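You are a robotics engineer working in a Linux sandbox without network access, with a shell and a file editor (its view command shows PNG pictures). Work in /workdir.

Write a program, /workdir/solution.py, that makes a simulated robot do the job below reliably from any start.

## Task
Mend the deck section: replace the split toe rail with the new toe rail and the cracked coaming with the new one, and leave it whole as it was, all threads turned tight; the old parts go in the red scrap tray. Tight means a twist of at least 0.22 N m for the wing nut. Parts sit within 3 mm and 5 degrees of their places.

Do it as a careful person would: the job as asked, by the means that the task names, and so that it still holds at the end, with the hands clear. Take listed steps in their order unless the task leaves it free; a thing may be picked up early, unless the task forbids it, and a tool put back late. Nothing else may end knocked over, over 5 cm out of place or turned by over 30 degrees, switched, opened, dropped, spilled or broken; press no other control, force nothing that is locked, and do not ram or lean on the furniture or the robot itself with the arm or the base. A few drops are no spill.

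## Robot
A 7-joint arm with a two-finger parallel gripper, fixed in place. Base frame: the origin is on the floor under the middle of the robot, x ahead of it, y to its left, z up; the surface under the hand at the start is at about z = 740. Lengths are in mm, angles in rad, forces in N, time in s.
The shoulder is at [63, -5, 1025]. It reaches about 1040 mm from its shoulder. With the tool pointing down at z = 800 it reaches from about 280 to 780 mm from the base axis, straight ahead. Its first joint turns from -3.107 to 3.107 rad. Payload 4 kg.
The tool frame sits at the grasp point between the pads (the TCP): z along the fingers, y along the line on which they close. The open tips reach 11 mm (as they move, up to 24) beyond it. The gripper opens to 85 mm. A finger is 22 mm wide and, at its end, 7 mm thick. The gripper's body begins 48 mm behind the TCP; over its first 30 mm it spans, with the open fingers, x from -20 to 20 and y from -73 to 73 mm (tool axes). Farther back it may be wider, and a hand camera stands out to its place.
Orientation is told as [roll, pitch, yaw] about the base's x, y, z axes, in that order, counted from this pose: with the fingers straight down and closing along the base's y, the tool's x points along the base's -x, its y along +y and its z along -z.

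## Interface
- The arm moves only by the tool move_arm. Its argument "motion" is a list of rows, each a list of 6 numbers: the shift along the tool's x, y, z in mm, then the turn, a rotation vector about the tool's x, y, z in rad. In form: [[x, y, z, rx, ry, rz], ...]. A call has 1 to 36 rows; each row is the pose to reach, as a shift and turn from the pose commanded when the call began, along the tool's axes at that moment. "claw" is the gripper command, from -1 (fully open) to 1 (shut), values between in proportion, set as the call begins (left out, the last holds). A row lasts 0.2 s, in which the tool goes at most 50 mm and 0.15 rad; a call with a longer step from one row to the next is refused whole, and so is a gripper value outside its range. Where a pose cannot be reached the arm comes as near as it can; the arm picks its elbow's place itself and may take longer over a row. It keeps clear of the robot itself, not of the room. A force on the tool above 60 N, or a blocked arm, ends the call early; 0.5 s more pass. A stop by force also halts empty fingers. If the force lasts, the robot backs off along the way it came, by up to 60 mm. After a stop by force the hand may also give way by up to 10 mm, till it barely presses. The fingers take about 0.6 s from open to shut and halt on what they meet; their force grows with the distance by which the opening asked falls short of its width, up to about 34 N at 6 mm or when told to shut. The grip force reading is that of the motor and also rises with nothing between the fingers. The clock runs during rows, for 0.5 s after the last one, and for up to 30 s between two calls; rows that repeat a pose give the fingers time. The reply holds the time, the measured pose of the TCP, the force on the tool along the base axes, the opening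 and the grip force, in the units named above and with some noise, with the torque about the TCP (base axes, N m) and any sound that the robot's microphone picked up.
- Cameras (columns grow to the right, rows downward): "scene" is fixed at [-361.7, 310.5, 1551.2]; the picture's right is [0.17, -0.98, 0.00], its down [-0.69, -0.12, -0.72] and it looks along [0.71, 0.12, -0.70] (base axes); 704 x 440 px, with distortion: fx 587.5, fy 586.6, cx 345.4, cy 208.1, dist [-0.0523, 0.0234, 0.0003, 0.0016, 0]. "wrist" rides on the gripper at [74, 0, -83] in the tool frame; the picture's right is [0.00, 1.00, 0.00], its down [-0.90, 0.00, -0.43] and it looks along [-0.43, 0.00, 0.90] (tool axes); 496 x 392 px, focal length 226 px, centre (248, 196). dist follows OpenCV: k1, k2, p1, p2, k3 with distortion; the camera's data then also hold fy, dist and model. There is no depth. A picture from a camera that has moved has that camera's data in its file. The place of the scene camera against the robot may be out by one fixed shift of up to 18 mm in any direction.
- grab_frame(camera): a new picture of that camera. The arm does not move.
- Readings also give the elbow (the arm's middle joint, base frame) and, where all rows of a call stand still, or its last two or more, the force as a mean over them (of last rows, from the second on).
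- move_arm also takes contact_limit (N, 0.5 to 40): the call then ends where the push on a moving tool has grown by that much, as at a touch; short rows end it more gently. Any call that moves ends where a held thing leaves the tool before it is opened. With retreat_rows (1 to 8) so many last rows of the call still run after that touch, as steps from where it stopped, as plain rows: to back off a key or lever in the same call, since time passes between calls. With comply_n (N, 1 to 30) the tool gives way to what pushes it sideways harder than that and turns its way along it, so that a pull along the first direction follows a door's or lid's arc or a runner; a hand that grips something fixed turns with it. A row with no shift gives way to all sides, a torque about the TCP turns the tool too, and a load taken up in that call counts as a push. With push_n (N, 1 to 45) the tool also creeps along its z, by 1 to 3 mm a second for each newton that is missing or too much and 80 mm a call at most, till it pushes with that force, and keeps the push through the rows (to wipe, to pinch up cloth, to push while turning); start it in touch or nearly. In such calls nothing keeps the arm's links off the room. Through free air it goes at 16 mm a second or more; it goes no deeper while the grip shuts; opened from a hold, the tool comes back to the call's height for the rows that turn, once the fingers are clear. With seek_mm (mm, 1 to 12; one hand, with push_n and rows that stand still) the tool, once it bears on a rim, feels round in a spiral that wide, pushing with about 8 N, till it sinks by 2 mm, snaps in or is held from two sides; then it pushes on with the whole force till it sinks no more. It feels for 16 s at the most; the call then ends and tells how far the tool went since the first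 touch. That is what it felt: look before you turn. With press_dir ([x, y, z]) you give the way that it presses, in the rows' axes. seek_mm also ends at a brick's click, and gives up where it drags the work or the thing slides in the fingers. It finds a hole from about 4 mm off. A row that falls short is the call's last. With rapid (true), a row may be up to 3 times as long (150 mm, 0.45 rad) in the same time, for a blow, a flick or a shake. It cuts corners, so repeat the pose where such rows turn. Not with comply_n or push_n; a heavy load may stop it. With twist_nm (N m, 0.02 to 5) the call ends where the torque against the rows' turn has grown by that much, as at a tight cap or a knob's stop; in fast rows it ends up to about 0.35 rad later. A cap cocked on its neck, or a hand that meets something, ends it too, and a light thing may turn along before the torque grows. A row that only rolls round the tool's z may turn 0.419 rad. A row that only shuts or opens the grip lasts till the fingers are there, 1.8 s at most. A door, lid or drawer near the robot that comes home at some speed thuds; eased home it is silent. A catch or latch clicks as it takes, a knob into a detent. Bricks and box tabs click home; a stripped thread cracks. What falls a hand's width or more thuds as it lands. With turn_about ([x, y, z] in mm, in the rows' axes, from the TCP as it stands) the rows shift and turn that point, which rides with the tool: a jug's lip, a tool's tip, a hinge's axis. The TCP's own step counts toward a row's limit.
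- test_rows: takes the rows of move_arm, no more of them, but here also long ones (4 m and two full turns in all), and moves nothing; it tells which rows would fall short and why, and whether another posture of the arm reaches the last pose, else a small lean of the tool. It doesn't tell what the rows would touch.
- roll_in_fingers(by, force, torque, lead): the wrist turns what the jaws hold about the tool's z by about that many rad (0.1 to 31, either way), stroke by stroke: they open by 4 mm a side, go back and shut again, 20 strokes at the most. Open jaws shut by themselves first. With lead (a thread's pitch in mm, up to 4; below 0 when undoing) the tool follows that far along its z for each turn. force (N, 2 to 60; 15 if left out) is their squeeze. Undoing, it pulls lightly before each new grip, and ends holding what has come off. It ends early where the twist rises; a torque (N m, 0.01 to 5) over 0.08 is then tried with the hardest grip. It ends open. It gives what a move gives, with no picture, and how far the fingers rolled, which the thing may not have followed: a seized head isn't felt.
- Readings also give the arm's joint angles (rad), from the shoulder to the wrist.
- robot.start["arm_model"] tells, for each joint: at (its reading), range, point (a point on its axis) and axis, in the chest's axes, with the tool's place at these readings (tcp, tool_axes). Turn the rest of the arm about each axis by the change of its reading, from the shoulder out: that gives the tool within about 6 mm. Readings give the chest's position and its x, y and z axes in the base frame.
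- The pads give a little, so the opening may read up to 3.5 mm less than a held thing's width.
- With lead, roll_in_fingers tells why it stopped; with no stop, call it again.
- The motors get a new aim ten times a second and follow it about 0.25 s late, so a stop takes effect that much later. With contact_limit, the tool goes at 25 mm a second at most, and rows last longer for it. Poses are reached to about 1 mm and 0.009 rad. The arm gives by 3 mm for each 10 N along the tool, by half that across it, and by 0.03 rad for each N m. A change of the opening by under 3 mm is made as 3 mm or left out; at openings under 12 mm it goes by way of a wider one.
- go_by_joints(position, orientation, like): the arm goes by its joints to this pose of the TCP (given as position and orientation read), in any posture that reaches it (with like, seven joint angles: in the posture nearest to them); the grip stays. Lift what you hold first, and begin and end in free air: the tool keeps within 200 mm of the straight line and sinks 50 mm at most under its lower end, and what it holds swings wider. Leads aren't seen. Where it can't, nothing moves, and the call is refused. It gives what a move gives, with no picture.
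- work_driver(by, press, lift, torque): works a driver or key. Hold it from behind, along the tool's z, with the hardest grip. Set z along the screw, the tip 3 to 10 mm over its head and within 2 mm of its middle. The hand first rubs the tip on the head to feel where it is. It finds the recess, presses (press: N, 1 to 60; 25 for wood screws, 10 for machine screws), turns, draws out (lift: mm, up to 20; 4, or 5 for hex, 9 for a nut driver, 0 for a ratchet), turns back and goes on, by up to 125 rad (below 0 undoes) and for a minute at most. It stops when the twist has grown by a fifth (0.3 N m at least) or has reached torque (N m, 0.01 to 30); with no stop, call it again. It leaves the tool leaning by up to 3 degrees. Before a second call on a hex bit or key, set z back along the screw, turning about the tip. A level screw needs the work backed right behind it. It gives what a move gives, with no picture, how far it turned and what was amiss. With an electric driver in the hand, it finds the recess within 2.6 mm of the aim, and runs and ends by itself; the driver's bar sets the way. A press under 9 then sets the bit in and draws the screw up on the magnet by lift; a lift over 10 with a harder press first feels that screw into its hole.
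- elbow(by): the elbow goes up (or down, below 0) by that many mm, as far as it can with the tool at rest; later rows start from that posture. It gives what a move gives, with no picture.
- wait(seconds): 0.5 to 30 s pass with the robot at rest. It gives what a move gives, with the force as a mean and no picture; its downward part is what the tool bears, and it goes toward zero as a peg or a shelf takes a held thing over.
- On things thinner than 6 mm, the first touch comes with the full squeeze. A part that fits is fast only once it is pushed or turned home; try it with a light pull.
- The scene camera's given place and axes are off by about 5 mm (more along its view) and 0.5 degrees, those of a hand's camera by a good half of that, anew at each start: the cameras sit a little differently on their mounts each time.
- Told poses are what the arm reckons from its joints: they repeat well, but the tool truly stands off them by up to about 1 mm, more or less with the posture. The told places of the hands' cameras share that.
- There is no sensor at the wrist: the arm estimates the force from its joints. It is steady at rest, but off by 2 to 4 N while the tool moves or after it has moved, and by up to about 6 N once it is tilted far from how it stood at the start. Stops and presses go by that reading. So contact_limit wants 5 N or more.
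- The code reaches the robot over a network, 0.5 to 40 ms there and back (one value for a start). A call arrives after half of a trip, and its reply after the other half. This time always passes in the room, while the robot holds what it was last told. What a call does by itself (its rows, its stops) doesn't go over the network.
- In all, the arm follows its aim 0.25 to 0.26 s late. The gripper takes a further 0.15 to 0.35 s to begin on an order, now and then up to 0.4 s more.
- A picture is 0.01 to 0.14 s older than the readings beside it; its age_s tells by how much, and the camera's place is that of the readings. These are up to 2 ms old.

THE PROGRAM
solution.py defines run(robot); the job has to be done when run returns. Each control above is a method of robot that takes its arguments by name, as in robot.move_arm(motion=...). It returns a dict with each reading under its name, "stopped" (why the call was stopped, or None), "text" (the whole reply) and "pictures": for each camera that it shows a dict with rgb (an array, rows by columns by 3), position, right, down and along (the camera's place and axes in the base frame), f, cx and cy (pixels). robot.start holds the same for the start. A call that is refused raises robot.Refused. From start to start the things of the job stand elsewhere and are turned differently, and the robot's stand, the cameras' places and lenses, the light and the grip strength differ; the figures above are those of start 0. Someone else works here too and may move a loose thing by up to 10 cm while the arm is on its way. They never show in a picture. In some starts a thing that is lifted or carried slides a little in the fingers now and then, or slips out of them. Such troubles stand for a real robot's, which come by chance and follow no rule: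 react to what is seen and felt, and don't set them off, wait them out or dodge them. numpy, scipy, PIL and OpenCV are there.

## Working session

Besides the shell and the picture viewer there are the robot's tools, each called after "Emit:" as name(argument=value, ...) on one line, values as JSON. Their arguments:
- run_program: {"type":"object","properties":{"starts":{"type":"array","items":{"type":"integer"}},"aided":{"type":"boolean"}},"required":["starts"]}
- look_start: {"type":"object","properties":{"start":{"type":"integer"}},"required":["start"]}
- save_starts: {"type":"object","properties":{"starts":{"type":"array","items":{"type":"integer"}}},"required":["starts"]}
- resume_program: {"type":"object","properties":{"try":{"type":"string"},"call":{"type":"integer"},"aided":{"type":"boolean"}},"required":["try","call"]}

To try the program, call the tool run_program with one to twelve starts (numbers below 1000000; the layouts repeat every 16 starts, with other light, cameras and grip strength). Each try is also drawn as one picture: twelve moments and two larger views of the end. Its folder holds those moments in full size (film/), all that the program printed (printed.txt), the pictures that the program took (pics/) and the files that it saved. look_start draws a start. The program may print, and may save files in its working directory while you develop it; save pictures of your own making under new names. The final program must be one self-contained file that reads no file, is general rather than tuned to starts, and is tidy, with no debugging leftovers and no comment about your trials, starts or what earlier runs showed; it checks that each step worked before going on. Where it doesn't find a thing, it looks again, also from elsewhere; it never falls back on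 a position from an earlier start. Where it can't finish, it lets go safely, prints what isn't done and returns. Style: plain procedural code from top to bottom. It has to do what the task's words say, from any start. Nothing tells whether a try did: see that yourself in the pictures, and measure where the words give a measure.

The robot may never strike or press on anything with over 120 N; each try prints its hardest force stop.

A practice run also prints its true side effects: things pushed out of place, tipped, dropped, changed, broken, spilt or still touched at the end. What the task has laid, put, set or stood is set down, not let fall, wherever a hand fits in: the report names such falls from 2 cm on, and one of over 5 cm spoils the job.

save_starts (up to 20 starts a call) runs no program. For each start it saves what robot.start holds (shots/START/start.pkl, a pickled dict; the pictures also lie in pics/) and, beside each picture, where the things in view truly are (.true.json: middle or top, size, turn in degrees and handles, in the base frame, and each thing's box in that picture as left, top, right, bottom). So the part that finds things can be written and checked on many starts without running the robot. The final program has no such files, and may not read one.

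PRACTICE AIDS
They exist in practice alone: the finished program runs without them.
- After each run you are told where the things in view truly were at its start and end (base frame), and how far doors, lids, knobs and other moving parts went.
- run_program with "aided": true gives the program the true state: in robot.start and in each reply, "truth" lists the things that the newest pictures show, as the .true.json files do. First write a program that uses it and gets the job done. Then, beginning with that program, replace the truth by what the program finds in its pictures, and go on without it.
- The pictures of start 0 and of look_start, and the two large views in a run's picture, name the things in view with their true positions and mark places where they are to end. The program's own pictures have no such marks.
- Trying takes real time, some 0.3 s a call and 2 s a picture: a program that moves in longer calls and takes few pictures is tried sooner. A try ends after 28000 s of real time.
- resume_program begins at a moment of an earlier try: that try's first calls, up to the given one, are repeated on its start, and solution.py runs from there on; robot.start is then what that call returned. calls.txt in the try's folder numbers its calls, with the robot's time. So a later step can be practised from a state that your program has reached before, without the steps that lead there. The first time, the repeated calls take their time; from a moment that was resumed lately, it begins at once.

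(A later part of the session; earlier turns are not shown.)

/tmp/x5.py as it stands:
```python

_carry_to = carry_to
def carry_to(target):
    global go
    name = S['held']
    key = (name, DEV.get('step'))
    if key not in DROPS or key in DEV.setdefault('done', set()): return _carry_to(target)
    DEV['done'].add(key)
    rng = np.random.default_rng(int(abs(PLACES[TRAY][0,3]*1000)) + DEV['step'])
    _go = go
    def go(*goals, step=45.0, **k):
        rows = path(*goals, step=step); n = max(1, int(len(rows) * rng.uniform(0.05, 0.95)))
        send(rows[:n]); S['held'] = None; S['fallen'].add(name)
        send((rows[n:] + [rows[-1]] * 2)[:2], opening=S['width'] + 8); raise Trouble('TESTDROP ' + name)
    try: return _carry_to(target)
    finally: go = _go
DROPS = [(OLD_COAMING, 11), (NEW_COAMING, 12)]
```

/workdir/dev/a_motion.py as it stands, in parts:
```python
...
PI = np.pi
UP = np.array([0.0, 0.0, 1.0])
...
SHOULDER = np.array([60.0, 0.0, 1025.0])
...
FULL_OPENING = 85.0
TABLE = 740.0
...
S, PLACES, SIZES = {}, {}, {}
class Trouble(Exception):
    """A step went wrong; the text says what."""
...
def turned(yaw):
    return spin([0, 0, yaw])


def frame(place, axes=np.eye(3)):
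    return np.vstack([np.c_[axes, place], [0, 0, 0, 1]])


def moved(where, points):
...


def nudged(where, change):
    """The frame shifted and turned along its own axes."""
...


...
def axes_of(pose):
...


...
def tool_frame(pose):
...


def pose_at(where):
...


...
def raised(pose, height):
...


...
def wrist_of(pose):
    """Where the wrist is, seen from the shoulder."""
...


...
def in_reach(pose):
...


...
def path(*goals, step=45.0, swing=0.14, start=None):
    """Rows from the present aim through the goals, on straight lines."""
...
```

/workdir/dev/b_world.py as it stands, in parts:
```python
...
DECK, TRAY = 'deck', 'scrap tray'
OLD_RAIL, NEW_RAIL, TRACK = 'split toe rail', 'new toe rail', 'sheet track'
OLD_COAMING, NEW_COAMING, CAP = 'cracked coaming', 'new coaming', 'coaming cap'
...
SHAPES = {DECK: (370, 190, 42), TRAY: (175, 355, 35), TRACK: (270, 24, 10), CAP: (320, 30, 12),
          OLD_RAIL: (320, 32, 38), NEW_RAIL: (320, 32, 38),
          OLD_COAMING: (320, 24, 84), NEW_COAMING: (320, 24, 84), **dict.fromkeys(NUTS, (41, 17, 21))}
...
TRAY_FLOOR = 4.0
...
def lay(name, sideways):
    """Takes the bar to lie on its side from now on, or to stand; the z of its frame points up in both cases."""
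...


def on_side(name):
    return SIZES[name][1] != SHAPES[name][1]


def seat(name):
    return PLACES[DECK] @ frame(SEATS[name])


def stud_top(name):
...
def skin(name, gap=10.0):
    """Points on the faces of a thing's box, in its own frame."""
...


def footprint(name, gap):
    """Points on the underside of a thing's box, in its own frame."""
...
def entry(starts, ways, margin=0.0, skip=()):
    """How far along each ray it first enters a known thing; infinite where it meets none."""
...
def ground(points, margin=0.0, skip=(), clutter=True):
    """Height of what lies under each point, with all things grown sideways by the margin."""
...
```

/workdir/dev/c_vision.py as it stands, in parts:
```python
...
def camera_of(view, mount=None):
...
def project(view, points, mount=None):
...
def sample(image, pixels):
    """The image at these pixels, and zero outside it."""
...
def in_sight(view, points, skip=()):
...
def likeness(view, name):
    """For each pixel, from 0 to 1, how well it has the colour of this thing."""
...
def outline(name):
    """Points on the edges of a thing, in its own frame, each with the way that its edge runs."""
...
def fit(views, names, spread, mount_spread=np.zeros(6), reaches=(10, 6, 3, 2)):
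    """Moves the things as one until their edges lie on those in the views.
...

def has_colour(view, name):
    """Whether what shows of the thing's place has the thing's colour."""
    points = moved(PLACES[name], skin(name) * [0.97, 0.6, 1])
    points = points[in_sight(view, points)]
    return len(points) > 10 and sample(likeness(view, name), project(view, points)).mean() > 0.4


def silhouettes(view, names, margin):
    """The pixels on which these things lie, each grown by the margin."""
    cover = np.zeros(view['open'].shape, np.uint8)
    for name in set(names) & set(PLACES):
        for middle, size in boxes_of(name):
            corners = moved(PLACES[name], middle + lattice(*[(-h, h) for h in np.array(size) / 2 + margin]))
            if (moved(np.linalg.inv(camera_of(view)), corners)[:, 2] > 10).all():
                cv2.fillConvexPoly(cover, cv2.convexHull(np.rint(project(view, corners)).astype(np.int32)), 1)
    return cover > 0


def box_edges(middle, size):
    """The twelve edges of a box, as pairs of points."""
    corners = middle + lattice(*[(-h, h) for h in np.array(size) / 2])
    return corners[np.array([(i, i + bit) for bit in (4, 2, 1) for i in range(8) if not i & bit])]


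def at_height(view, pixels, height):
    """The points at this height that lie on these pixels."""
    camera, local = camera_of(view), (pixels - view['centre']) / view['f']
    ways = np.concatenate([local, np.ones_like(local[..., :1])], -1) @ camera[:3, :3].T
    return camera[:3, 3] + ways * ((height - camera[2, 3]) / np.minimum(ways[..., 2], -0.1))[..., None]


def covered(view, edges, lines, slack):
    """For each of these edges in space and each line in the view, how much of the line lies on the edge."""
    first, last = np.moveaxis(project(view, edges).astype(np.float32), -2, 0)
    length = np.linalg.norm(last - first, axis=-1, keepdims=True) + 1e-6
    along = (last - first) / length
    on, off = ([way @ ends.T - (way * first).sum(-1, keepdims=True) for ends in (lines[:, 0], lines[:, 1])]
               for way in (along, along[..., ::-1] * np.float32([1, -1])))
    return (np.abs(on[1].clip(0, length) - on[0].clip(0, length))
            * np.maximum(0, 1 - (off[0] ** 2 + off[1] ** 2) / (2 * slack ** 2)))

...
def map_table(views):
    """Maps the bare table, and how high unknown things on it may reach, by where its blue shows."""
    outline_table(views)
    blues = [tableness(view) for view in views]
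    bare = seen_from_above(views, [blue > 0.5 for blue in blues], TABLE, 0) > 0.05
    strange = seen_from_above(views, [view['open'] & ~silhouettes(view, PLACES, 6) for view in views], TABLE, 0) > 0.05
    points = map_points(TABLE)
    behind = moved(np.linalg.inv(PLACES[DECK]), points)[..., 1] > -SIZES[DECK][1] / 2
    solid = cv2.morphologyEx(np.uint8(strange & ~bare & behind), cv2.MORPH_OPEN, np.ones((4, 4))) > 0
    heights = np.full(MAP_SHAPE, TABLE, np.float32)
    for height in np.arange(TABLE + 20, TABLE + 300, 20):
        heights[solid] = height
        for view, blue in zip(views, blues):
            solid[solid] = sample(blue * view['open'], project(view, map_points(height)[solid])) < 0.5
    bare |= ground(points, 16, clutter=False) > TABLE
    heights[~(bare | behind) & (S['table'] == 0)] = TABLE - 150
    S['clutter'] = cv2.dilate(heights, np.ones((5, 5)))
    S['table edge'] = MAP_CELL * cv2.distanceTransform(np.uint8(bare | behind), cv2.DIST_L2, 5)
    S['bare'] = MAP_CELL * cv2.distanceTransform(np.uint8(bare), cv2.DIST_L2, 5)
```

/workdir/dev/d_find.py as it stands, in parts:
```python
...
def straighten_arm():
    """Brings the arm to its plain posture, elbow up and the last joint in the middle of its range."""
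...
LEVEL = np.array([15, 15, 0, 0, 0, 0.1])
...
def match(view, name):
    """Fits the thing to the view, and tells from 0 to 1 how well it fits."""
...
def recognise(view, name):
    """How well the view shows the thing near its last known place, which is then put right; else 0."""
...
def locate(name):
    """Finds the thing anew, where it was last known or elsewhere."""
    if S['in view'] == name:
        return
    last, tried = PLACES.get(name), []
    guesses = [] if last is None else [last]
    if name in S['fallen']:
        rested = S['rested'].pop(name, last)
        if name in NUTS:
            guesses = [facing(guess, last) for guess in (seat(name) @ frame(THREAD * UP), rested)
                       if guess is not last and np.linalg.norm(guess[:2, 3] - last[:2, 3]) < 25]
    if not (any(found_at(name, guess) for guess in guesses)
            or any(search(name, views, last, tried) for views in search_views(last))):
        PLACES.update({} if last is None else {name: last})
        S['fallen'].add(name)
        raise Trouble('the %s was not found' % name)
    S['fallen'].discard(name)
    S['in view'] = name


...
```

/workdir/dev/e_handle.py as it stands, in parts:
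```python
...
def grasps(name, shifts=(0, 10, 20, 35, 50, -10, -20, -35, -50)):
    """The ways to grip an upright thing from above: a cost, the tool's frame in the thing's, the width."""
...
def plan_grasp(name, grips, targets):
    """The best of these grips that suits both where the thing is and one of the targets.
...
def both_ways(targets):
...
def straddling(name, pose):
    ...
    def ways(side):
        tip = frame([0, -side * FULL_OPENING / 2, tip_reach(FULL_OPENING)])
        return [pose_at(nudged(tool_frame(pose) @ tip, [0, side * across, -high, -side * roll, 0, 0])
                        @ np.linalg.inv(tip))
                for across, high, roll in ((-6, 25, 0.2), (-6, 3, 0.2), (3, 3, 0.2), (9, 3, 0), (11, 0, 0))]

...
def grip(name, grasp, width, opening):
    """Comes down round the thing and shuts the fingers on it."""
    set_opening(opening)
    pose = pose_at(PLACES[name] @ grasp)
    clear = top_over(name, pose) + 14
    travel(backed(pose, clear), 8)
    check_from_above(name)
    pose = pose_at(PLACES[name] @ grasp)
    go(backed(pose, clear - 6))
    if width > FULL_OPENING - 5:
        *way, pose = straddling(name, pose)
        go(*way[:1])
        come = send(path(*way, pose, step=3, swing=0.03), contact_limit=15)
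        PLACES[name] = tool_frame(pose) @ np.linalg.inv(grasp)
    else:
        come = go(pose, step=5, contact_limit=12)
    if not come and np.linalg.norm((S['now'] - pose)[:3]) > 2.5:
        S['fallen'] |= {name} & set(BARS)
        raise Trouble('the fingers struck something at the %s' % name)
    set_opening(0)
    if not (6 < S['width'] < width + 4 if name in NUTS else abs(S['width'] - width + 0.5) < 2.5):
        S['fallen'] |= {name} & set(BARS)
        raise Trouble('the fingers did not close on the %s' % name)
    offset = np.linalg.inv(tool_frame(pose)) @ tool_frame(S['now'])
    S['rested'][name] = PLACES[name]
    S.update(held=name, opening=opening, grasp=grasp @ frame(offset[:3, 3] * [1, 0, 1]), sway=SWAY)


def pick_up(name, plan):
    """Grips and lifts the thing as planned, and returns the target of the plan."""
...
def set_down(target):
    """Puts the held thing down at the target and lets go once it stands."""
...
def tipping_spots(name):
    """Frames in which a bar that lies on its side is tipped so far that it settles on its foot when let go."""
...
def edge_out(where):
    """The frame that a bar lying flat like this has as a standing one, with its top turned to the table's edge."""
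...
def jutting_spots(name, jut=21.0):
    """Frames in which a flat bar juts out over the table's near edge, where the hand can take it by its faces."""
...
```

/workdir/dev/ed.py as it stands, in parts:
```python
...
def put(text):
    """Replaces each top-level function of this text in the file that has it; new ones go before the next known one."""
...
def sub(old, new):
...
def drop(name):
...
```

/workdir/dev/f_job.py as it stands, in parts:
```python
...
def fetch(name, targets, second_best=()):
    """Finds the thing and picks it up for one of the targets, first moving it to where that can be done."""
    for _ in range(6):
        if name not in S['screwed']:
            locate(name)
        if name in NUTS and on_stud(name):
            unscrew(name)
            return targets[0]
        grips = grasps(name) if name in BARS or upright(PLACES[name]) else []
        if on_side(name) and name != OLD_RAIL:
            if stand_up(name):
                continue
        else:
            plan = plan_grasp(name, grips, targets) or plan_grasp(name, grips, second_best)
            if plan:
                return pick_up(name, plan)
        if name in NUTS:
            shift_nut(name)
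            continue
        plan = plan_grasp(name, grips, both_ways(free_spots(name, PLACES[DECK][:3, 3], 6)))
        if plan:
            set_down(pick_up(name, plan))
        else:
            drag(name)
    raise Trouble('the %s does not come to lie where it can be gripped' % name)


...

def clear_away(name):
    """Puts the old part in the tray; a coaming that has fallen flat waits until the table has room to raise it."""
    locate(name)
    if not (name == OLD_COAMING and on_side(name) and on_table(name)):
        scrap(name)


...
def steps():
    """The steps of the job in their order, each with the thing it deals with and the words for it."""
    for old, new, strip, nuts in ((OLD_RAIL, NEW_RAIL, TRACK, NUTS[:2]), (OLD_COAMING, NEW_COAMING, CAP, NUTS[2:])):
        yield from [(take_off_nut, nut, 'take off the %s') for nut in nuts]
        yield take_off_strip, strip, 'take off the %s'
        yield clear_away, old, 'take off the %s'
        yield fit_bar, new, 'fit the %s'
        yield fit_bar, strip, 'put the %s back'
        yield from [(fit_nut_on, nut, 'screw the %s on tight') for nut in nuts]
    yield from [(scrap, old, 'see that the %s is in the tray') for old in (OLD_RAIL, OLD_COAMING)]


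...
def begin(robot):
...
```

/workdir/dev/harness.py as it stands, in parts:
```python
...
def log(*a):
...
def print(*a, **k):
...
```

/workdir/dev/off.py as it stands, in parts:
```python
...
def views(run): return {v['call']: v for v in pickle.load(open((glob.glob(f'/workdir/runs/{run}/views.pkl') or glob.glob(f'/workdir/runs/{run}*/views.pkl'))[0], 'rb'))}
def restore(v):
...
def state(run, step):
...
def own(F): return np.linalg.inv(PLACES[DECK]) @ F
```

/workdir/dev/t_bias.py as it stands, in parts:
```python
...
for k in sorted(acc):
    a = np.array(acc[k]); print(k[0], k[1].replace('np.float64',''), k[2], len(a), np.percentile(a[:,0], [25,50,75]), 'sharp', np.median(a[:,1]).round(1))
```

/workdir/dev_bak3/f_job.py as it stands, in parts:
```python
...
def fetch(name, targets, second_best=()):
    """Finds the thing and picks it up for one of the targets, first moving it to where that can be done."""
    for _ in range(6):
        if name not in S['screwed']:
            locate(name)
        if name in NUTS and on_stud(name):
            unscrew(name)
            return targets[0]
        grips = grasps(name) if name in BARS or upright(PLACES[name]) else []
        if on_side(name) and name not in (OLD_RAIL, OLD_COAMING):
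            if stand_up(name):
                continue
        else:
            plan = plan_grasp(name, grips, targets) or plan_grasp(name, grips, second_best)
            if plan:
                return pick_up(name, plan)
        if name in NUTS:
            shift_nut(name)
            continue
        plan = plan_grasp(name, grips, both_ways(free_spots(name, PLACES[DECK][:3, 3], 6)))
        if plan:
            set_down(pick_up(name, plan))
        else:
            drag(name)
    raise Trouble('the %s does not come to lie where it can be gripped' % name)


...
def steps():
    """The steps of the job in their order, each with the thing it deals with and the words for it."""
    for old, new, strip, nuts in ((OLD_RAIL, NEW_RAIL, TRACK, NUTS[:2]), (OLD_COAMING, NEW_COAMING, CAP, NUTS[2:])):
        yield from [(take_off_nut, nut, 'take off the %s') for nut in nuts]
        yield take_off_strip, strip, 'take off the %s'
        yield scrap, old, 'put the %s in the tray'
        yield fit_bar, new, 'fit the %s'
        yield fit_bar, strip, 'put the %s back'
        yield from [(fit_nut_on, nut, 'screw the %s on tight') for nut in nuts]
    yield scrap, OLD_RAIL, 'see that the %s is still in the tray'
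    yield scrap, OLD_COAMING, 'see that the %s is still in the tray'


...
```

View /tmp/m.png

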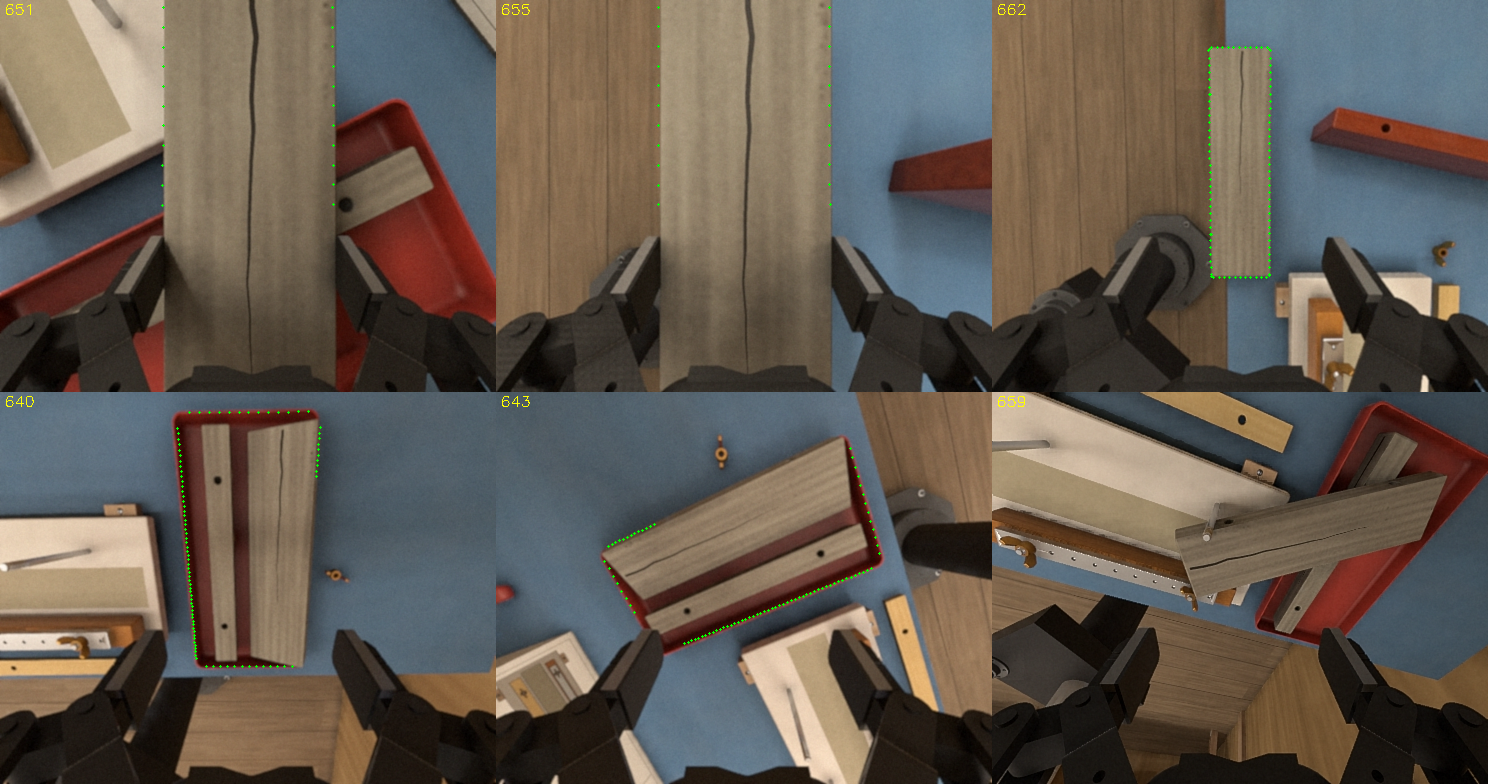

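```bash
cd /workdir && python - <<'E'
import sys; sys.path.insert(0,'dev')
from ed import *
drop('clear_away')
sub("yield clear_away, old, 'take off the %s'","yield scrap, old, 'put the %s in the tray'")
sub("if on_side(name) and name != OLD_RAIL:","if on_side(name) and name not in (OLD_RAIL, OLD_COAMING):")
sub("""    heights[~(bare | behind) & (S['table'] == 0)] = TABLE - 150
    S['clutter'] = cv2.dilate(heights, np.ones((5, 5)))
""","""    S['clutter'] = np.where(bare | behind | (S['table'] > 0), cv2.dilate(heights, np.ones((5, 5))), TABLE - 150)
""")
sub("((-6, 25, 0.2), (-6, 3, 0.2), (3, 3, 0.2), (9, 3, 0), (11, 0, 0))","((-6, 28, 0.2), (-6, 7, 0.2), (3, 7, 0.2), (8, 7, 0), (11, 0, 0))")
sub("""def on_side(name):
    return SIZES[name][1] != SHAPES[name][1]
""","""def on_side(name):
    return SIZES[name][1] != SHAPES[name][1]


def lies_flat(name):
    \"\"\"Whether the bar is one that, as it lies now, all but fills the open jaws.\"\"\"
    return SIZES[name][1] > FULL_OPENING - 5
""")
sub("    if width > FULL_OPENING - 5:\n","    if lies_flat(name):\n")
put('''
def has_colour(view, name):
    """Whether what shows of the thing's place has the thing's colour."""
    points, eye = moved(PLACES[name], skin(name) * [0.97, 0.6, 1]), camera_of(view)[:3, 3]
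    points = points[in_sight(view, points) & (entry(eye, points - eye) < entry(eye, points - eye, 0, [name]))]
    return len(points) > 10 and sample(likeness(view, name), project(view, points)).mean() > 0.4


def stand_up(name):
    """Tips a bar that lies on its side onto its foot, or lays it out to be taken by its top; tells if it could."""
    grips = [option for option in grasps(name, (0, 20, -20)) if option[0] < 5]
    if lies_flat(name):
        plan = plan_grasp(name, grips, jutting_spots(name))
    else:
        plan = plan_grasp(name, [(cost, frame(14 * UP) @ grasp, width) for cost, grasp, width in grips],
                          tipping_spots(name))
    if plan:
        target = pick_up(name, plan)
        S['opening'] = SIZES[name][1] + 5
        set_down(target)
        if lies_flat(name):
            lay(name, False)
            PLACES[name] = S['rested'][name] = edge_out(target)
        else:
            S['fallen'].add(name)
    return bool(plan)


def tray_spots(name):
    """Places in the tray for the part as it lies; one that lies flat is tilted up toward the rim."""
    spots = []
    for across in (36, -36, 46, -46, 20, -20, 0, 60, -60):
        tilt = 0.25 * np.sign(across) * lies_flat(name)
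        spot = nudged(nudged(PLACES[TRAY], [across, 0, 0, 0, -tilt, 0]), [0, 0, 0, 0, 0, PI / 2])
        feet = moved(spot, footprint(name, 5))
        rise = (ground(feet, 6, [name]) - feet[:, 2]).max()
        if feet[:, 2].min() + rise < TABLE + TRAY_FLOOR + 18:
            spots.append(frame(rise * UP) @ spot)
    return both_ways(sorted(spots[:2], key=lambda spot: np.linalg.norm(spot[:2, 3] - PLACES[DECK][:2, 3]))
                     + spots[2:])


def in_tray(name):
    points = moved(np.linalg.inv(PLACES[TRAY]) @ PLACES[name], skin(name))
    return (np.abs(points[:, :2]) < SIZES[TRAY][:2] / 2 + 8).all() and points[:, 2].min() < 0


def scrap(name):
    locate(name)
    locate(TRAY)
    if not in_tray(name) or (name not in S['rested'] and not on_side(name)
                             and plan_grasp(name, grasps(name), tray_spots(name))):
        target = fetch(name, tray_spots(name))
        within = np.linalg.inv(PLACES[TRAY]) @ target
        carry_to(target)
        if not recognise(S['view'], TRAY):
            locate(TRAY)
        set_down(PLACES[TRAY] @ within)
        if lies_flat(name):
            S['fallen'].add(name)
        locate(name)
    if not in_tray(name):
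        raise Trouble('the %s is not in the tray' % name)
''')
sub("""    locate(name)
    locate(TRAY)
    if not in_tray""","""    if name in S['fallen']:
        locate(name)
    locate(TRAY)
    locate(name)
    if not in_tray""")
E
cat > /tmp/t5.py <<'E'
exec(open('/workdir/dev/off.py').read())
for st in (35,48,52,55,57):
    state('035_start%d'%st, 11); name=OLD_COAMING
    a=[own(s)[:3,3].round() for s in tray_spots(name)[::2]]
    lay(name,1); PLACES[name]=PLACES[DECK]@frame([221,66,51], turned(.5))
    T=tray_spots(name); plan=plan_grasp(name, grasps(name), T)
    print(st, a[:2], [(own(s)[:3,3].round(), own(s)[0,2].round(2)) for s in T[::2]], plan and (own(plan[3])[:3,3].round(), plan[0][:3,3], pose_at(plan[3]@plan[0])[3:5]))
V=views('036_start52')
for c in [c for c in V if 640<=c<=662][:3]:
    view=restore(V[c]); print(c, TRAY in PLACES and match(view,TRAY))
E
python /tmp/t5.py | sed 's/array//g; s/np.float64//g; s/[(),]//g; s/  */ /g'
```

```text
35 [[351. 36. 25.] [361. 36. 25.]] [[351. 36. 16.] -0.25 [361. 36. 19.] -0.25 [375. 36. 23.] -0.25] [361. 36. 19.] [10. 0. 9.] [0.25 0. ]
48 [[351. 38. 25.] [361. 38. 25.]] [[351. 38. 16.] -0.25 [361. 38. 19.] -0.25 [375. 38. 23.] -0.25] [361. 38. 19.] [10. 0. 9.] [0.25 0. ]
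52 [[351. 38. 25.] [361. 38. 25.]] [[351. 38. 16.] -0.25 [361. 38. 19.] -0.25 [375. 38. 23.] -0.25] [361. 38. 19.] [10. 0. 9.] [0.25 0. ]
55 [[351. 35. 25.] [361. 35. 25.]] [[351. 35. 16.] -0.25 [361. 35. 19.] -0.25 [375. 35. 23.] -0.25] [361. 35. 19.] [10. 0. 9.] [0.25 0. ]
57 [[350. 36. 25.] [360. 36. 25.]] [[350. 36. 16.] -0.25 [360. 36. 19.] -0.25 [374. 36. 23.] -0.25] [360. 36. 19.] [10. 0. 9.] [0.25 0.15]
640 0.0
643 0.0
646 0.0
```

```bash
cd /workdir && cat > /tmp/t6.py <<'E'
exec(open('/workdir/dev/off.py').read())
V=views('036_start52'); name=TRAY
for c in [c for c in V if 640<=c<=662][:2]:
    view=restore(V[c]); q=fit([view],[TRAY],LEVEL)
    points, eye = moved(PLACES[name], skin(name) * [0.97, 0.6, 1]), camera_of(view)[:3, 3]
    points = points[in_sight(view, points) & (entry(eye, points - eye) < entry(eye, points - eye, 0, [name]))]
    px=project(view,points); L=sample(likeness(view,name),px); T=sample(view['tint'],px)
    print(c,q,len(points),L.mean(), np.percentile(T,[10,30,50,70,90],axis=0).T, own(PLACES[OLD_COAMING])[:3,3], SIZES[OLD_COAMING])
    rim=moved(PLACES[name], outline(name)[:,:3]*[.97,.985,1]); rim=rim[in_sight(view,rim)]; print(sample(likeness(view,name),project(view,rim)).mean(), np.percentile(sample(view['tint'],project(view,rim)),[10,50,90],axis=0).T)
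E
python /tmp/t6.py
```

```text
640 1.0 279 0.32120463 [[ 0.55  0.67  0.73  0.83  1.16]
 [-0.39 -0.32 -0.29 -0.26 -0.24]] [360.69  35.37  10.86] [320.  84.  24.]
0.41370448 [[ 1.17  1.38  1.46]
 [-0.66 -0.52 -0.27]]
643 1.0 246 0.36033595 [[ 0.57  0.63  0.73  1.09  1.29]
 [-0.46 -0.31 -0.28 -0.26 -0.23]] [360.69  35.37  10.86] [320.  84.  24.]
0.42313024 [[ 1.26  1.4   1.52]
 [-0.64 -0.56 -0.4 ]]
```

```bash
cd /workdir && python - <<'E'
import sys; sys.path.insert(0,'dev')
from ed import *
put('''
def has_colour(view, name):
    """Whether what shows of the thing's place has the thing's colour; shade dulls much of a filled tray."""
    points, eye = moved(PLACES[name], skin(name) * [0.97, 0.6, 1]), camera_of(view)[:3, 3]
    points = points[in_sight(view, points) & (entry(eye, points - eye) < entry(eye, points - eye, 0, [name]))]
    least = 0.12 if name == TRAY else 0.4
    return len(points) > 10 and sample(likeness(view, name), project(view, points)).mean() > least
''')
E
python dev/build.py extra=/tmp/x5.py
```

```text
(no output)
```

Emit:
run_program(starts=[48,49,52,55,51,58], aided=true)

```text
start 48: the program ran to its end; ended at 4587 s after 2788 calls; force stops 0; side effects: edge old coaming on the floor; edge old coaming was dropped, not set down; picture: runs/037_start48/film.png
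truly, at the start (base frame, mm): new toe rail middle [205.0, 627.0, 759.0], turned 49.0 degrees; sheet track middle [295.0, 366.0, 825.0], turned -45.0 degrees; new coaming middle [156.0, 725.0, 782.0], turned 32.0 degrees; coaming cap middle [373.0, 443.0, 872.0], turned -45.0 degrees; wing nut middle [224.0, 436.0, 840.0], turned -45.0 degrees; wing nut middle [366.0, 295.0, 840.0], turned -45.0 degrees; wing nut middle [302.0, 514.0, 888.0], turned -45.0 degrees; wing nut middle [443.0, 373.0, 888.0], turned -45.0 degrees; split toe rail middle [295.0, 366.0, 801.0], turned -45.0 degrees; cracked coaming middle [373.0, 443.0, 824.0], turned -45.0 degrees; red scrap tray top [583.0, 209.0, 744.0], turned -45.0 degrees
truly, at the end (base frame, mm): new toe rail middle [296.0, 366.0, 801.0], turned 135.0 degrees; sheet track middle [296.0, 365.0, 825.0], turned -45.0 degrees; new coaming middle [156.0, 725.0, 782.0], turned 32.0 degrees; coaming cap middle [440.0, 511.0, 746.0], turned -45.0 degrees; wing nut middle [224.0, 436.0, 840.0], turned 88.0 degrees; wing nut middle [366.0, 295.0, 840.0], turned 100.0 degrees; wing nut middle [283.0, 650.0, 751.0], turned 113.0 degrees; wing nut middle [557.0, 486.0, 751.0], turned 112.0 degrees; split toe rail middle [565.0, 227.0, 763.0], turned -131.0 degrees; cracked coaming middle [314.0, -31.0, 12.0], turned -93.0 degrees; red scrap tray top [584.0, 208.0, 744.0], turned -45.0 degrees; red scrap tray middle [584.0, 208.0, 757.0], turned -45.0 degrees
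Trouble: TESTDROP cracked coaming.
Trouble: the cracked coaming slipped out of the fingers.
Trouble: the cracked coaming slipped out of the fingers.
Trouble: the cracked coaming was not found.
Trouble: the cracked coaming was not found.
Trouble: the cracked coaming was not found.
Not done: put the cracked coaming in the tray.
Not done: fit the new coaming.
Not done: put the coaming cap back.
Not done: screw the wing nut 3 on tight.
Not done: screw the wing nut 4 on tight.
Not done: see that the split toe rail is in the tray.
Not done: see that the cracked coaming is in the tray.

start 49: the program ran to its end; ended at 2075 s after 1208 calls; force stops 0; side effects: edge old coaming on the floor; edge old coaming was dropped, not set down; picture: runs/037_start49/film.png
truly, at the start (base frame, mm): new toe rail middle [271.0, 483.0, 759.0], turned 47.0 degrees; sheet track middle [401.0, 260.0, 825.0], turned -45.0 degrees; new coaming middle [276.0, 670.0, 782.0], turned 67.0 degrees; coaming cap middle [479.0, 337.0, 872.0], turned -45.0 degrees; wing nut middle [330.0, 330.0, 840.0], turned -45.0 degrees; wing nut middle [472.0, 189.0, 840.0], turned -45.0 degrees; wing nut middle [408.0, 408.0, 888.0], turned -45.0 degrees; wing nut middle [549.0, 267.0, 888.0], turned -45.0 degrees; split toe rail middle [401.0, 260.0, 801.0], turned -45.0 degrees; cracked coaming middle [479.0, 337.0, 824.0], turned -45.0 degrees; red scrap tray top [689.0, 103.0, 744.0], turned -45.0 degrees; red scrap tray middle [689.0, 103.0, 757.0], turned -45.0 degrees
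truly, at the end (base frame, mm): new toe rail middle [401.0, 259.0, 801.0], turned 135.0 degrees; sheet track middle [401.0, 259.0, 825.0], turned -45.0 degrees; new coaming middle [276.0, 669.0, 782.0], turned 67.0 degrees; coaming cap middle [546.0, 405.0, 746.0], turned -45.0 degrees; wing nut middle [330.0, 330.0, 840.0], turned 86.0 degrees; wing nut middle [472.0, 189.0, 840.0], turned -85.0 degrees; wing nut middle [401.0, 542.0, 751.0], turned 112.0 degrees; wing nut middle [663.0, 380.0, 751.0], turned 113.0 degrees; split toe rail middle [665.0, 128.0, 763.0], turned 45.0 degrees; cracked coaming middle [97.0, 283.0, 42.0], turned -48.0 degrees; red scrap tray top [690.0, 103.0, 744.0], turned -45.0 degrees
Trouble: the new toe rail slipped out of the fingers.
Trouble: TESTDROP cracked coaming.
Trouble: the cracked coaming slipped out of the fingers.
Trouble: the cracked coaming slipped out of the fingers.
Trouble: the fingers cannot get at the cracked coaming.
Trouble: the fingers cannot get at the cracked coaming.
Trouble: the fingers cannot get at the cracked coaming.
Not done: put the cracked coaming in the tray.
Not done: fit the new coaming.
Not done: put the coaming cap back.
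Not done: screw the wing nut 3 on tight.
Not done: screw the wing nut 4 on tight.
Not done: see that the split toe rail is in the tray.
Not done: see that the cracked coaming is in the tray.

start 52: the program ran to its end; ended at 1298 s after 705 calls; force stops 0; side effects: none; picture: runs/037_start52/film.png
truly, at the start (base frame, mm): new toe rail middle [181.0, 524.0, 759.0], turned -52.0 degrees; sheet track middle [401.0, 401.0, 825.0], turned -45.0 degrees; new coaming middle [302.0, 805.0, 782.0], turned 89.0 degrees; coaming cap middle [479.0, 479.0, 872.0], turned -45.0 degrees; wing nut middle [330.0, 472.0, 840.0], turned -45.0 degrees; wing nut middle [472.0, 330.0, 840.0], turned -45.0 degrees; wing nut middle [408.0, 549.0, 888.0], turned -45.0 degrees; wing nut middle [549.0, 408.0, 888.0], turned -45.0 degrees; split toe rail middle [401.0, 401.0, 801.0], turned -45.0 degrees; cracked coaming middle [479.0, 479.0, 824.0], turned -45.0 degrees; red scrap tray top [689.0, 244.0, 744.0], turned -45.0 degrees; red scrap tray middle [689.0, 244.0, 757.0], turned -45.0 degrees
truly, at the end (base frame, mm): new toe rail middle [402.0, 400.0, 801.0], turned -45.0 degrees; sheet track middle [401.0, 401.0, 825.0], turned -45.0 degrees; new coaming middle [530.0, 584.0, 752.0], turned 126.0 degrees; coaming cap middle [334.0, 334.0, 746.0], turned -45.0 degrees; wing nut middle [330.0, 472.0, 840.0], turned 91.0 degrees; wing nut middle [472.0, 330.0, 840.0], turned -85.0 degrees; wing nut middle [245.0, 600.0, 751.0], turned 113.0 degrees; wing nut middle [762.0, 126.0, 751.0], turned 112.0 degrees; split toe rail middle [665.0, 270.0, 763.0], turned -135.0 degrees; cracked coaming middle [723.0, 217.0, 771.0], turned -135.0 degrees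; red scrap tray top [690.0, 243.0, 744.0], turned -45.0 degrees; red scrap tray middle [690.0, 243.0, 757.0], turned -45.0 degrees
Trouble: TESTDROP cracked coaming.
Trouble: TESTDROP new coaming.
Trouble: the fingers cannot get at the new coaming.
Trouble: the fingers cannot get at the new coaming.
Trouble: the fingers cannot get at the new coaming.
Trouble: the fingers cannot get at the new coaming.
Trouble: the fingers cannot get at the new coaming.
Not done: fit the new coaming.
Not done: put the coaming cap back.
Not done: screw the wing nut 3 on tight.
Not done: screw the wing nut 4 on tight.
Not done: see that the split toe rail is in the tray.
Not done: see that the cracked coaming is in the tray.

start 55: the program ran to its end; ended at 1371 s after 779 calls; force stops 0; side effects: none; picture: runs/037_start55/film.png
truly, at the start (base frame, mm): new toe rail middle [358.0, 515.0, 759.0], turned 23.0 degrees; sheet track middle [472.0, 260.0, 825.0], turned -45.0 degrees; new coaming middle [208.0, 603.0, 782.0], turned -156.0 degrees; coaming cap middle [549.0, 337.0, 872.0], turned -45.0 degrees; wing nut middle [401.0, 330.0, 840.0], turned -45.0 degrees; wing nut middle [542.0, 189.0, 840.0], turned -45.0 degrees; wing nut middle [479.0, 408.0, 888.0], turned -45.0 degrees; wing nut middle [620.0, 267.0, 888.0], turned -45.0 degrees; split toe rail middle [472.0, 260.0, 801.0], turned -45.0 degrees; cracked coaming middle [549.0, 337.0, 824.0], turned -45.0 degrees; red scrap tray top [760.0, 103.0, 744.0], turned -45.0 degrees
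truly, at the end (base frame, mm): new toe rail middle [473.0, 260.0, 801.0], turned -45.0 degrees; sheet track middle [471.0, 260.0, 825.0], turned -45.0 degrees; new coaming middle [14.0, 564.0, 752.0], turned 135.0 degrees; coaming cap middle [616.0, 404.0, 746.0], turned -45.0 degrees; wing nut middle [401.0, 330.0, 840.0], turned 91.0 degrees; wing nut middle [542.0, 189.0, 840.0], turned -89.0 degrees; wing nut middle [357.0, 418.0, 752.0], turned 113.0 degrees; wing nut middle [513.0, 634.0, 747.0], turned -35.0 degrees; split toe rail middle [734.0, 127.0, 763.0], turned 45.0 degrees; cracked coaming middle [785.0, 78.0, 786.0], turned 45.0 degrees; red scrap tray top [760.0, 103.0, 744.0], turned -45.0 degrees
Trouble: the wing nut 2 is not where it seemed to be.
Trouble: TESTDROP cracked coaming.
Trouble: TESTDROP new coaming.
Trouble: the arm was stopped on its way: out of reach.
Trouble: the arm was stopped on its way: out of reach.
Trouble: the arm was stopped on its way: out of reach.
Trouble: the arm was stopped on its way: out of reach.
Trouble: the arm was stopped on its way: out of reach.
Not done: fit the new coaming.
Not done: put the coaming cap back.
Not done: screw the wing nut 3 on tight.
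Not done: screw the wing nut 4 on tight.
Not done: see that the split toe rail is in the tray.
Not done: see that the cracked coaming is in the tray.

start 51: the program ran to its end; ended at 1630 s after 901 calls; force stops 0; side effects: edge old coaming was dropped, not set down; picture: runs/037_start51/film.png
truly, at the start (base frame, mm): new toe rail middle [260.0, 457.0, 759.0], turned 37.0 degrees; sheet track middle [401.0, 260.0, 825.0], turned -45.0 degrees; new coaming middle [136.0, 624.0, 782.0], turned 57.0 degrees; coaming cap middle [479.0, 337.0, 872.0], turned -45.0 degrees; wing nut middle [330.0, 330.0, 840.0], turned -45.0 degrees; wing nut middle [472.0, 189.0, 840.0], turned -45.0 degrees; wing nut middle [408.0, 408.0, 888.0], turned -45.0 degrees; split toe rail middle [401.0, 260.0, 801.0], turned -45.0 degrees; cracked coaming middle [479.0, 337.0, 824.0], turned -45.0 degrees; red scrap tray top [689.0, 103.0, 744.0], turned -45.0 degrees
truly, at the end (base frame, mm): new toe rail middle [401.0, 260.0, 801.0], turned -45.0 degrees; sheet track middle [400.0, 260.0, 825.0], turned -45.0 degrees; coaming cap middle [478.0, 338.0, 872.0], turned -45.0 degrees; wing nut middle [330.0, 330.0, 840.0], turned 91.0 degrees; wing nut middle [472.0, 189.0, 840.0], turned -86.0 degrees; wing nut middle [408.0, 408.0, 888.0], turned 87.0 degrees; wing nut middle [549.0, 267.0, 888.0], turned 92.0 degrees; split toe rail middle [666.0, 128.0, 763.0], turned 45.0 degrees; cracked coaming middle [717.0, 78.0, 756.0], turned -135.0 degrees; red scrap tray top [690.0, 102.0, 744.0], turned -45.0 degrees
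Trouble: TESTDROP cracked coaming.
Trouble: TESTDROP new coaming.
The deck section is mended.

start 58: the program ran to its end; ended at 2583 s after 1411 calls; force stops 0; side effects: edge old coaming on the floor; edge old coaming was dropped, not set down; picture: runs/037_start58/film.png
truly, at the start (base frame, mm): new toe rail middle [200.0, 607.0, 759.0], turned 55.0 degrees; sheet track middle [330.0, 401.0, 825.0], turned -45.0 degrees; new coaming middle [175.0, 765.0, 782.0], turned 54.0 degrees; coaming cap middle [408.0, 479.0, 872.0], turned -45.0 degrees; wing nut middle [260.0, 472.0, 840.0], turned -45.0 degrees; wing nut middle [401.0, 330.0, 840.0], turned -45.0 degrees; wing nut middle [337.0, 549.0, 888.0], turned -45.0 degrees; wing nut middle [479.0, 408.0, 888.0], turned -45.0 degrees; split toe rail middle [330.0, 401.0, 801.0], turned -45.0 degrees; cracked coaming middle [408.0, 479.0, 824.0], turned -45.0 degrees; red scrap tray top [619.0, 244.0, 744.0], turned -45.0 degrees; red scrap tray middle [619.0, 244.0, 757.0], turned -45.0 degrees
truly, at the end (base frame, mm): new toe rail middle [331.0, 401.0, 801.0], turned 135.0 degrees; sheet track middle [331.0, 400.0, 825.0], turned -45.0 degrees; new coaming middle [175.0, 765.0, 782.0], turned 54.0 degrees; coaming cap middle [264.0, 333.0, 746.0], turned -45.0 degrees; wing nut middle [260.0, 472.0, 840.0], turned -91.0 degrees; wing nut middle [401.0, 330.0, 840.0], turned 102.0 degrees; wing nut middle [133.0, 558.0, 751.0], turned -34.0 degrees; wing nut middle [726.0, 162.0, 751.0], turned -39.0 degrees; split toe rail middle [596.0, 271.0, 763.0], turned -135.0 degrees; cracked coaming middle [444.0, -78.0, 12.0], turned -44.0 degrees; red scrap tray top [619.0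, 244.0, 744.0], turned -45.0 degrees; red scrap tray middle [619.0, 244.0, 757.0], turned -45.0 degrees
Trouble: TESTDROP cracked coaming.
Trouble: the scrap tray was not found.
Trouble: the scrap tray was not found.
Trouble: the scrap tray was not found.
Trouble: the scrap tray was not found.
Trouble: the scrap tray was not found.
Not done: put the cracked coaming in the tray.
Not done: fit the new coaming.
Not done: put the coaming cap back.
Not done: screw the wing nut 3 on tight.
Not done: screw the wing nut 4 on tight.
Not done: see that the split toe rail is in the tray.
Not done: see that the cracked coaming is in the tray.
```

```bash
cd /workdir; ls runs | tail -6 | tr '\n' ' '; for s in 48 49 58; do echo "## $s"; awk '/TESTDROP/{f=1} f' runs/037_start$s/log.txt | grep -v "free_spots\|back_off" | sed 's/  */ /g; s/cracked coaming/OC/g; s/ up 1.00//; s/^ *\([0-9]*\) [0-9]* /\1 /; s/move_arm stopped in row//; s/; the commanded pose is//' | cut -c1-150 | head -$([ $s = 58 ] && echo 8 || echo 24); done
```

```text
037_start48 037_start49 037_start51 037_start52 037_start55 037_start58 ## 48
601 SAID Trouble: TESTDROP OC. 31.7
618 NOTE tumbled OC 4 Q 0.86 side True at [165.6 1.5 51.2] yaw -3 up 0.88 err [-0.6 0.6 0.5] -0.1 tilt 117 3s
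627 NOTE tumbled OC 7 Q 0.68 side True at [165.4 1.2 46.9] yaw 177 up 0.93 err [ 0.7 -2. -3.6] 0.1 tilt 117 6s
630 fit scrap tray q 0.96 at [315.4 37. -3.5] yaw 179 err [-0.8 -1. 0.5] -0.8 tilt 0 
633 fit OC q 0.70 at [164.8 0.7 48.6] yaw -3 up 0.93 err [-1.3 0.8 -2.3] -0.2 tilt 117 
633 plan_grasp OC shift [10. 0. 9.] lean 0.01 open 108.0 twist -1.5 0.1 endlean 0.00 
633 > pick_up OC
637 fit OC q 0.60 at [164.9 0.8 51.4] yaw -3 up 0.93 err [-1.2 -0.1 0.3] 0.0 tilt 117 
644 in hand OC True n 27 q 0.00 at [162.8 -10.6 146.1] yaw -3 up 0.93 err [-3.3 -1.1 6.1] -3.1 tilt 112
647 in hand OC True n 27 q 0.00 at [361.4 36.4 61.3] yaw 89 up 0.97 err [-3.2 0.3 6.6] -2.2 tilt 106
648 fit scrap tray q 0.00 at [315.4 37. -3.5] yaw 179 err [-0.8 -1. 0.5] -0.8 tilt 0 
651 fit scrap tray q 0.00 at [318.1 37.9 -3.5] yaw -180 err [-3.5 -1.9 0.5] 0.1 tilt 0 
654 fit scrap tray q 0.00 at [315.4 37. -3.5] yaw 179 err [-0.8 -1. 0.5] -0.8 tilt 0 
663 > search scrap tray
673 > search scrap tray
685 > search scrap tray
699 > search scrap tray
703 !  13: the held thing left the tool [340.0, 371.4, 953.0] w 68.0 []
703 SAID Trouble: the OC slipped out of the fingers. 68.0
719 NOTE tumbled OC 4 Q 0.42 side True at [32.3 84. 33. ] yaw 100 err [ 4.3 -19.2 -9. ] -0.9 tilt 87 3s
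729 NOTE tumbled OC 7 Q 0.76 side True at [14.3 77.2 41.1] yaw 101 up 0.95 err [ 0.9 -0.4 -0.6] -0.4 tilt 87 6s
738 > search scrap tray
741 fit scrap tray q 0.93 at [316.9 37.2 -3.5] yaw 179 err [-2.3 -1.2 0.5] -0.7 tilt 0 
745 fit OC q 0.99 at [13.9 76.8 41.3] yaw 101 up 0.95 err [ 0.6 0. -0.5] -0.5 tilt 87 
## 49
690 SAID Trouble: TESTDROP OC. 31.5
706 NOTE tumbled OC 4 Q 0.89 side True at [208.9 17. 32.6] yaw 111 err [ 0.6 -0.2 -0.4] 0.0 tilt 90 3s
709 fit scrap tray q 0.95 at [314.4 36.7 -3.5] yaw 179 err [-0.1 -1.2 0.5] -0.7 tilt 0 
712 fit OC q 0.97 at [209.4 17.3 32.6] yaw -69 err [-0.7 0.8 -0.4] -0.0 tilt 90 
712 plan_grasp OC shift [-10. 0. 9.] lean 0.00 open 108.0 twist 0.8 0.4 endlean 0.00 
712 > pick_up OC
716 fit OC q 0.60 at [208.9 17.1 32.6] yaw -69 err [-0.7 0.1 -0.4] -0.0 tilt 90 
723 in hand OC True n 27 q 0.00 at [219.6 21.2 52.3] yaw -69 err [-1.2 0.5 -0.7] 1.8 tilt 90
726 in hand OC True n 27 q 0.00 at [361. 36.4 60.4] yaw -91 up 0.97 err [-1.6 0.5 -0.8] 1.2 tilt 104
727 fit scrap tray q 0.00 at [314.4 36.7 -3.5] yaw 179 err [-0.1 -1.2 0.5] -0.7 tilt 0 
730 fit scrap tray q 0.86 at [315.9 36.7 -3.5] yaw 180 err [-1.6 -1.2 0.5] -0.1 tilt 0 
733 fit scrap tray q 0.83 at [315.7 35.8 -3.5] yaw 180 err [-1.4 -0.3 0.5] -0.2 tilt 0 
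742 > search scrap tray
753 > search scrap tray
756 fit scrap tray q 0.67 at [314. 36. -3.5] yaw 179 err [ 0.4 -0.5 0.5] -0.7 tilt 0 
759 fit scrap tray q 0.00 at [312.9 41.2 -3.5] yaw 178 err [ 1.7 -5.6 0.5] -2.5 tilt 0 
773 > search scrap tray
787 > search scrap tray
793 > search scrap tray
800 > search scrap tray
806 > search scrap tray
813 > search scrap tray
820 > search scrap tray
826 > search scrap tray
## 58
577 SAID Trouble: TESTDROP OC. 32.5
593 NOTE tumbled OC 4 Q 0.99 side True at [180.9 4.6 33. ] yaw 179 err [-0.1 -1. 0. ] -0.7 tilt 90 3s
597 fit scrap tray q 1.00 at [315.4 37.4 -3.5] yaw 179 err [ 0.5 -2.3 0.5] -0.5 tilt 0 
600 fit OC q 0.92 at [181.1 6. 33. ] yaw -1 err [0.3 2.4 0. ] -0.9 tilt 90 
600 plan_grasp OC shift [10. 0. 9.] lean 0.00 open 108.0 twist -1.4 0.1 endlean 0.00 
600 > pick_up OC
604 fit OC q 0.60 at [181.1 5. 33. ] yaw -1 err [0.3 1.5 0. ] -0.9 tilt 90 
611 in hand OC True n 27 q 0.00 at [181.1 -5.3 152.2] yaw -1 err [-0.4 0.4 0.2] 0.2 tilt 91
```

```bash
cd /workdir && for s in 55 52; do echo "## $s"; awk '/TESTDROP new/{f=1} f' runs/037_start$s/log.txt | grep -v "back_off" | sed 's/  */ /g; s/new coaming/NC/g; s/ up 1.00//; s/^ *\([0-9]*\) [0-9]* /\1 /; s/move_arm stopped in row//; s/; the commanded pose is//' | cut -c1-210 | head -$([ $s = 52 ] && echo 9 || echo 17); done
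```

```text
## 55
699 SAID Trouble: TESTDROP NC. 32.3
714 NOTE tumbled NC 4 Q 1.00 side True at [-286.8 33.4 -9. ] yaw -113 err [ 1.8 -0.2 0. ] -0.2 tilt 90 2s
714 > stand_up NC
714 plan_grasp NC shift [-0. 0. 9.] lean 0.45 open 108.0 twist -1.7 -2.6 endlean 0.45 
714 > pick_up NC
719 fit NC q 1.00 at [-288. 32.3 -9. ] yaw 67 err [-3.2 0.9 0. ] -0.3 tilt 90 
726 in hand NC True n 27 q 0.60 at [-277.8 28.4 26.1] yaw 66 err [-2.8 0.7 0.1] 0.6 tilt 90
726 > set_down NC
730 in hand NC True n 27 q 0.60 at [-540.4 -165.3 22.7] yaw -0 err [-2.3 -1.4 4.7] 0.0 tilt 90
732 lower NC short 12.4 w 84.2 touch at [-540.6 -164.8 -4.4] yaw -0 err [-2.5 -0.9 4.6] -0.1 tilt 90 
737 fit NC q 1.00 at [-538.6 -163.3 -9. ] yaw 0 up 0.00 err [-0.5 0. -0.6] 0.1 tilt 90 
737 plan_grasp NC shift [-10. 0. 52.] lean 0.00 open 48.0 twist -1.5 1.7 endlean 0.00 
737 > pick_up NC
739 ! move_arm [-47.5, 514.3, 806.9] w 48.5 ["out of reach, approached as far as the arm can: row 22 (row 22: the arm would meet the robot's body; short by "]
739 NOTE fell short [-50.8 513.7 752. 1.6 0. -0.8] [-47.5 514.3 806.9 1.2 0.1 -1.1] [ 1.9 1.4 -0.8 1.5 1.7 2. -1.3] [0.7, 3.5, 1.4]
739 SAID Trouble: the arm was stopped on its way: out of reach. 48.5
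741 ! move_arm [-49.8, 514.4, 807.7] w 58.4 ["out of reach, approached as far as the arm can: row 1 (row 1: the arm would meet the robot's body; short by 23"]
## 52
656 SAID Trouble: TESTDROP NC. 32.4
673 NOTE tumbled NC 4 Q 0.82 side True at [-37.5 166. -12.9] yaw 171 err [-0.9 -2.3 -4. ] 0.1 tilt 90 2s
682 NOTE tumbled NC 7 Q 0.90 side True at [-38. 164.7 -9. ] yaw 171 err [-0.7 -1. 0. ] -0.1 tilt 90 5s
682 > stand_up NC
682 plan_grasp NC None 
682 free_spots NC 6 [-360. 46.] 
682 plan_grasp NC None 
682 > drag NC
682 SAID Trouble: the fingers cannot get at the NC. 85.0
```

```bash
cd /workdir && echo "tray looks while holding, natural runs:"; for d in runs/03[0-5]*; do awk '/in hand (split|cracked)/{h=1; next} /> set_down/{h=0} h&&/scrap tray/{n++; if(n>0) printf "%s ", $7} END{}' $d/log.txt; done | tr ' ' '\n' | sort | awk '{printf "%s ", $0} END{print ""}' | cut -c1-420; awk '/TESTDROP new/{f=1} f' runs/037_start51/log.txt | sed 's/  */ /g; s/new coaming/NC/g; s/ up 1.00//; s/^ *\([0-9]*\) [0-9]* /\1 /' | cut -c1-130 | head -6
cat > /tmp/x6.py <<'E'

def run(robot):
    begin(robot); straighten_arm()
    log(robot.start['pictures']['scene']['position'])
    deck = frame([512, 300, 761], turned(-PI/4))
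    for along in range(-620, -379, 40):
        out = []
        for lean in (0, 0.3, -0.3):
            for side in (0, PI):
                spot = nudged(deck, [along, -165, -9, PI/2, 0, 0])
                pose = pose_at(spot @ tool_frame(np.array([0, 0, 52, 0, lean * np.cos(side), side])))
                start, axes = S['aim'], axes_of(S['aim'])
                poses = [start + (raised(pose, 80) - start) * k / 6 for k in range(1, 7)] + [pose]
                rows = [[float(x) for x in np.r_[axes.T @ (p[:3] - start[:3]), Rotation.from_matrix(axes.T @ axes_of(p)).as_rotvec()]] for p in poses]
                try: r = robot.test_rows(motion=rows); t = r['text']
                except robot.Refused as e: t = 'REFUSED ' + str(e)
                if along == -540 and lean == 0: log(t[:330], [k for k in r if k != 'text'])
                out.append((int(in_reach(pose)), 'body' if 'body' in t else 'short' if 'short by' in t else 'ok'))
            out.append(tuple(int(x) for x in (wrist_of(pose) + SHOULDER)[:2]))
        log(along, out)
E
python dev/build.py extra=/tmp/x6.py
```

```text
tray looks while holding, natural runs:
0.53 0.60 0.60 0.60 0.60 0.60 0.60 0.60 0.60 0.60 0.60 0.60 0.60 0.60 0.60 0.60 0.60 0.60 0.75 0.75 0.76 0.80 0.81 0.82 0.84 0.84 0.84 0.88 0.89 0.89 0.90 0.90 0.90 0.90 0.92 0.92 0.93 0.94 0.95 0.95 0.95 0.95 0.96 0.99 1.00 1.00 1.00 1.00 1.00 1.00 1.00 1.00 1.00 1.00 1.00 1.00 1.00 1.00 1.00 1.00 1.00 1.00 1.00 1.00 
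642 SAID Trouble: TESTDROP NC. 31.6
642 > back_off None
658 NOTE tumbled NC 4 Q 0.72 side False at [-188.4 69.6 58.3] yaw -35 up 0.80 err [ 0.4 2.1 -0.8] -0.2 tilt 38 3s
667 NOTE tumbled NC 7 Q 0.33 side True at [-158. 61.1 40. ] yaw -35 up 0.95 err [ 23.5 7.5 -29.5] -0.2 tilt 38 5s
676 > search NC
691 NOTE tumbled NC 4 Q 0.85 side False at [-188.3 69.6 57.4] yaw 145 up 0.81 err [-0.2 -2.6 -1.7] -0.2 tilt 38 3sawk: fatal: cannot open file `runs/033_start35/log.txt' for reading: No such file or directory
awk: fatal: cannot open file `runs/034_start35/log.txt' for reading: No such file or directory
```

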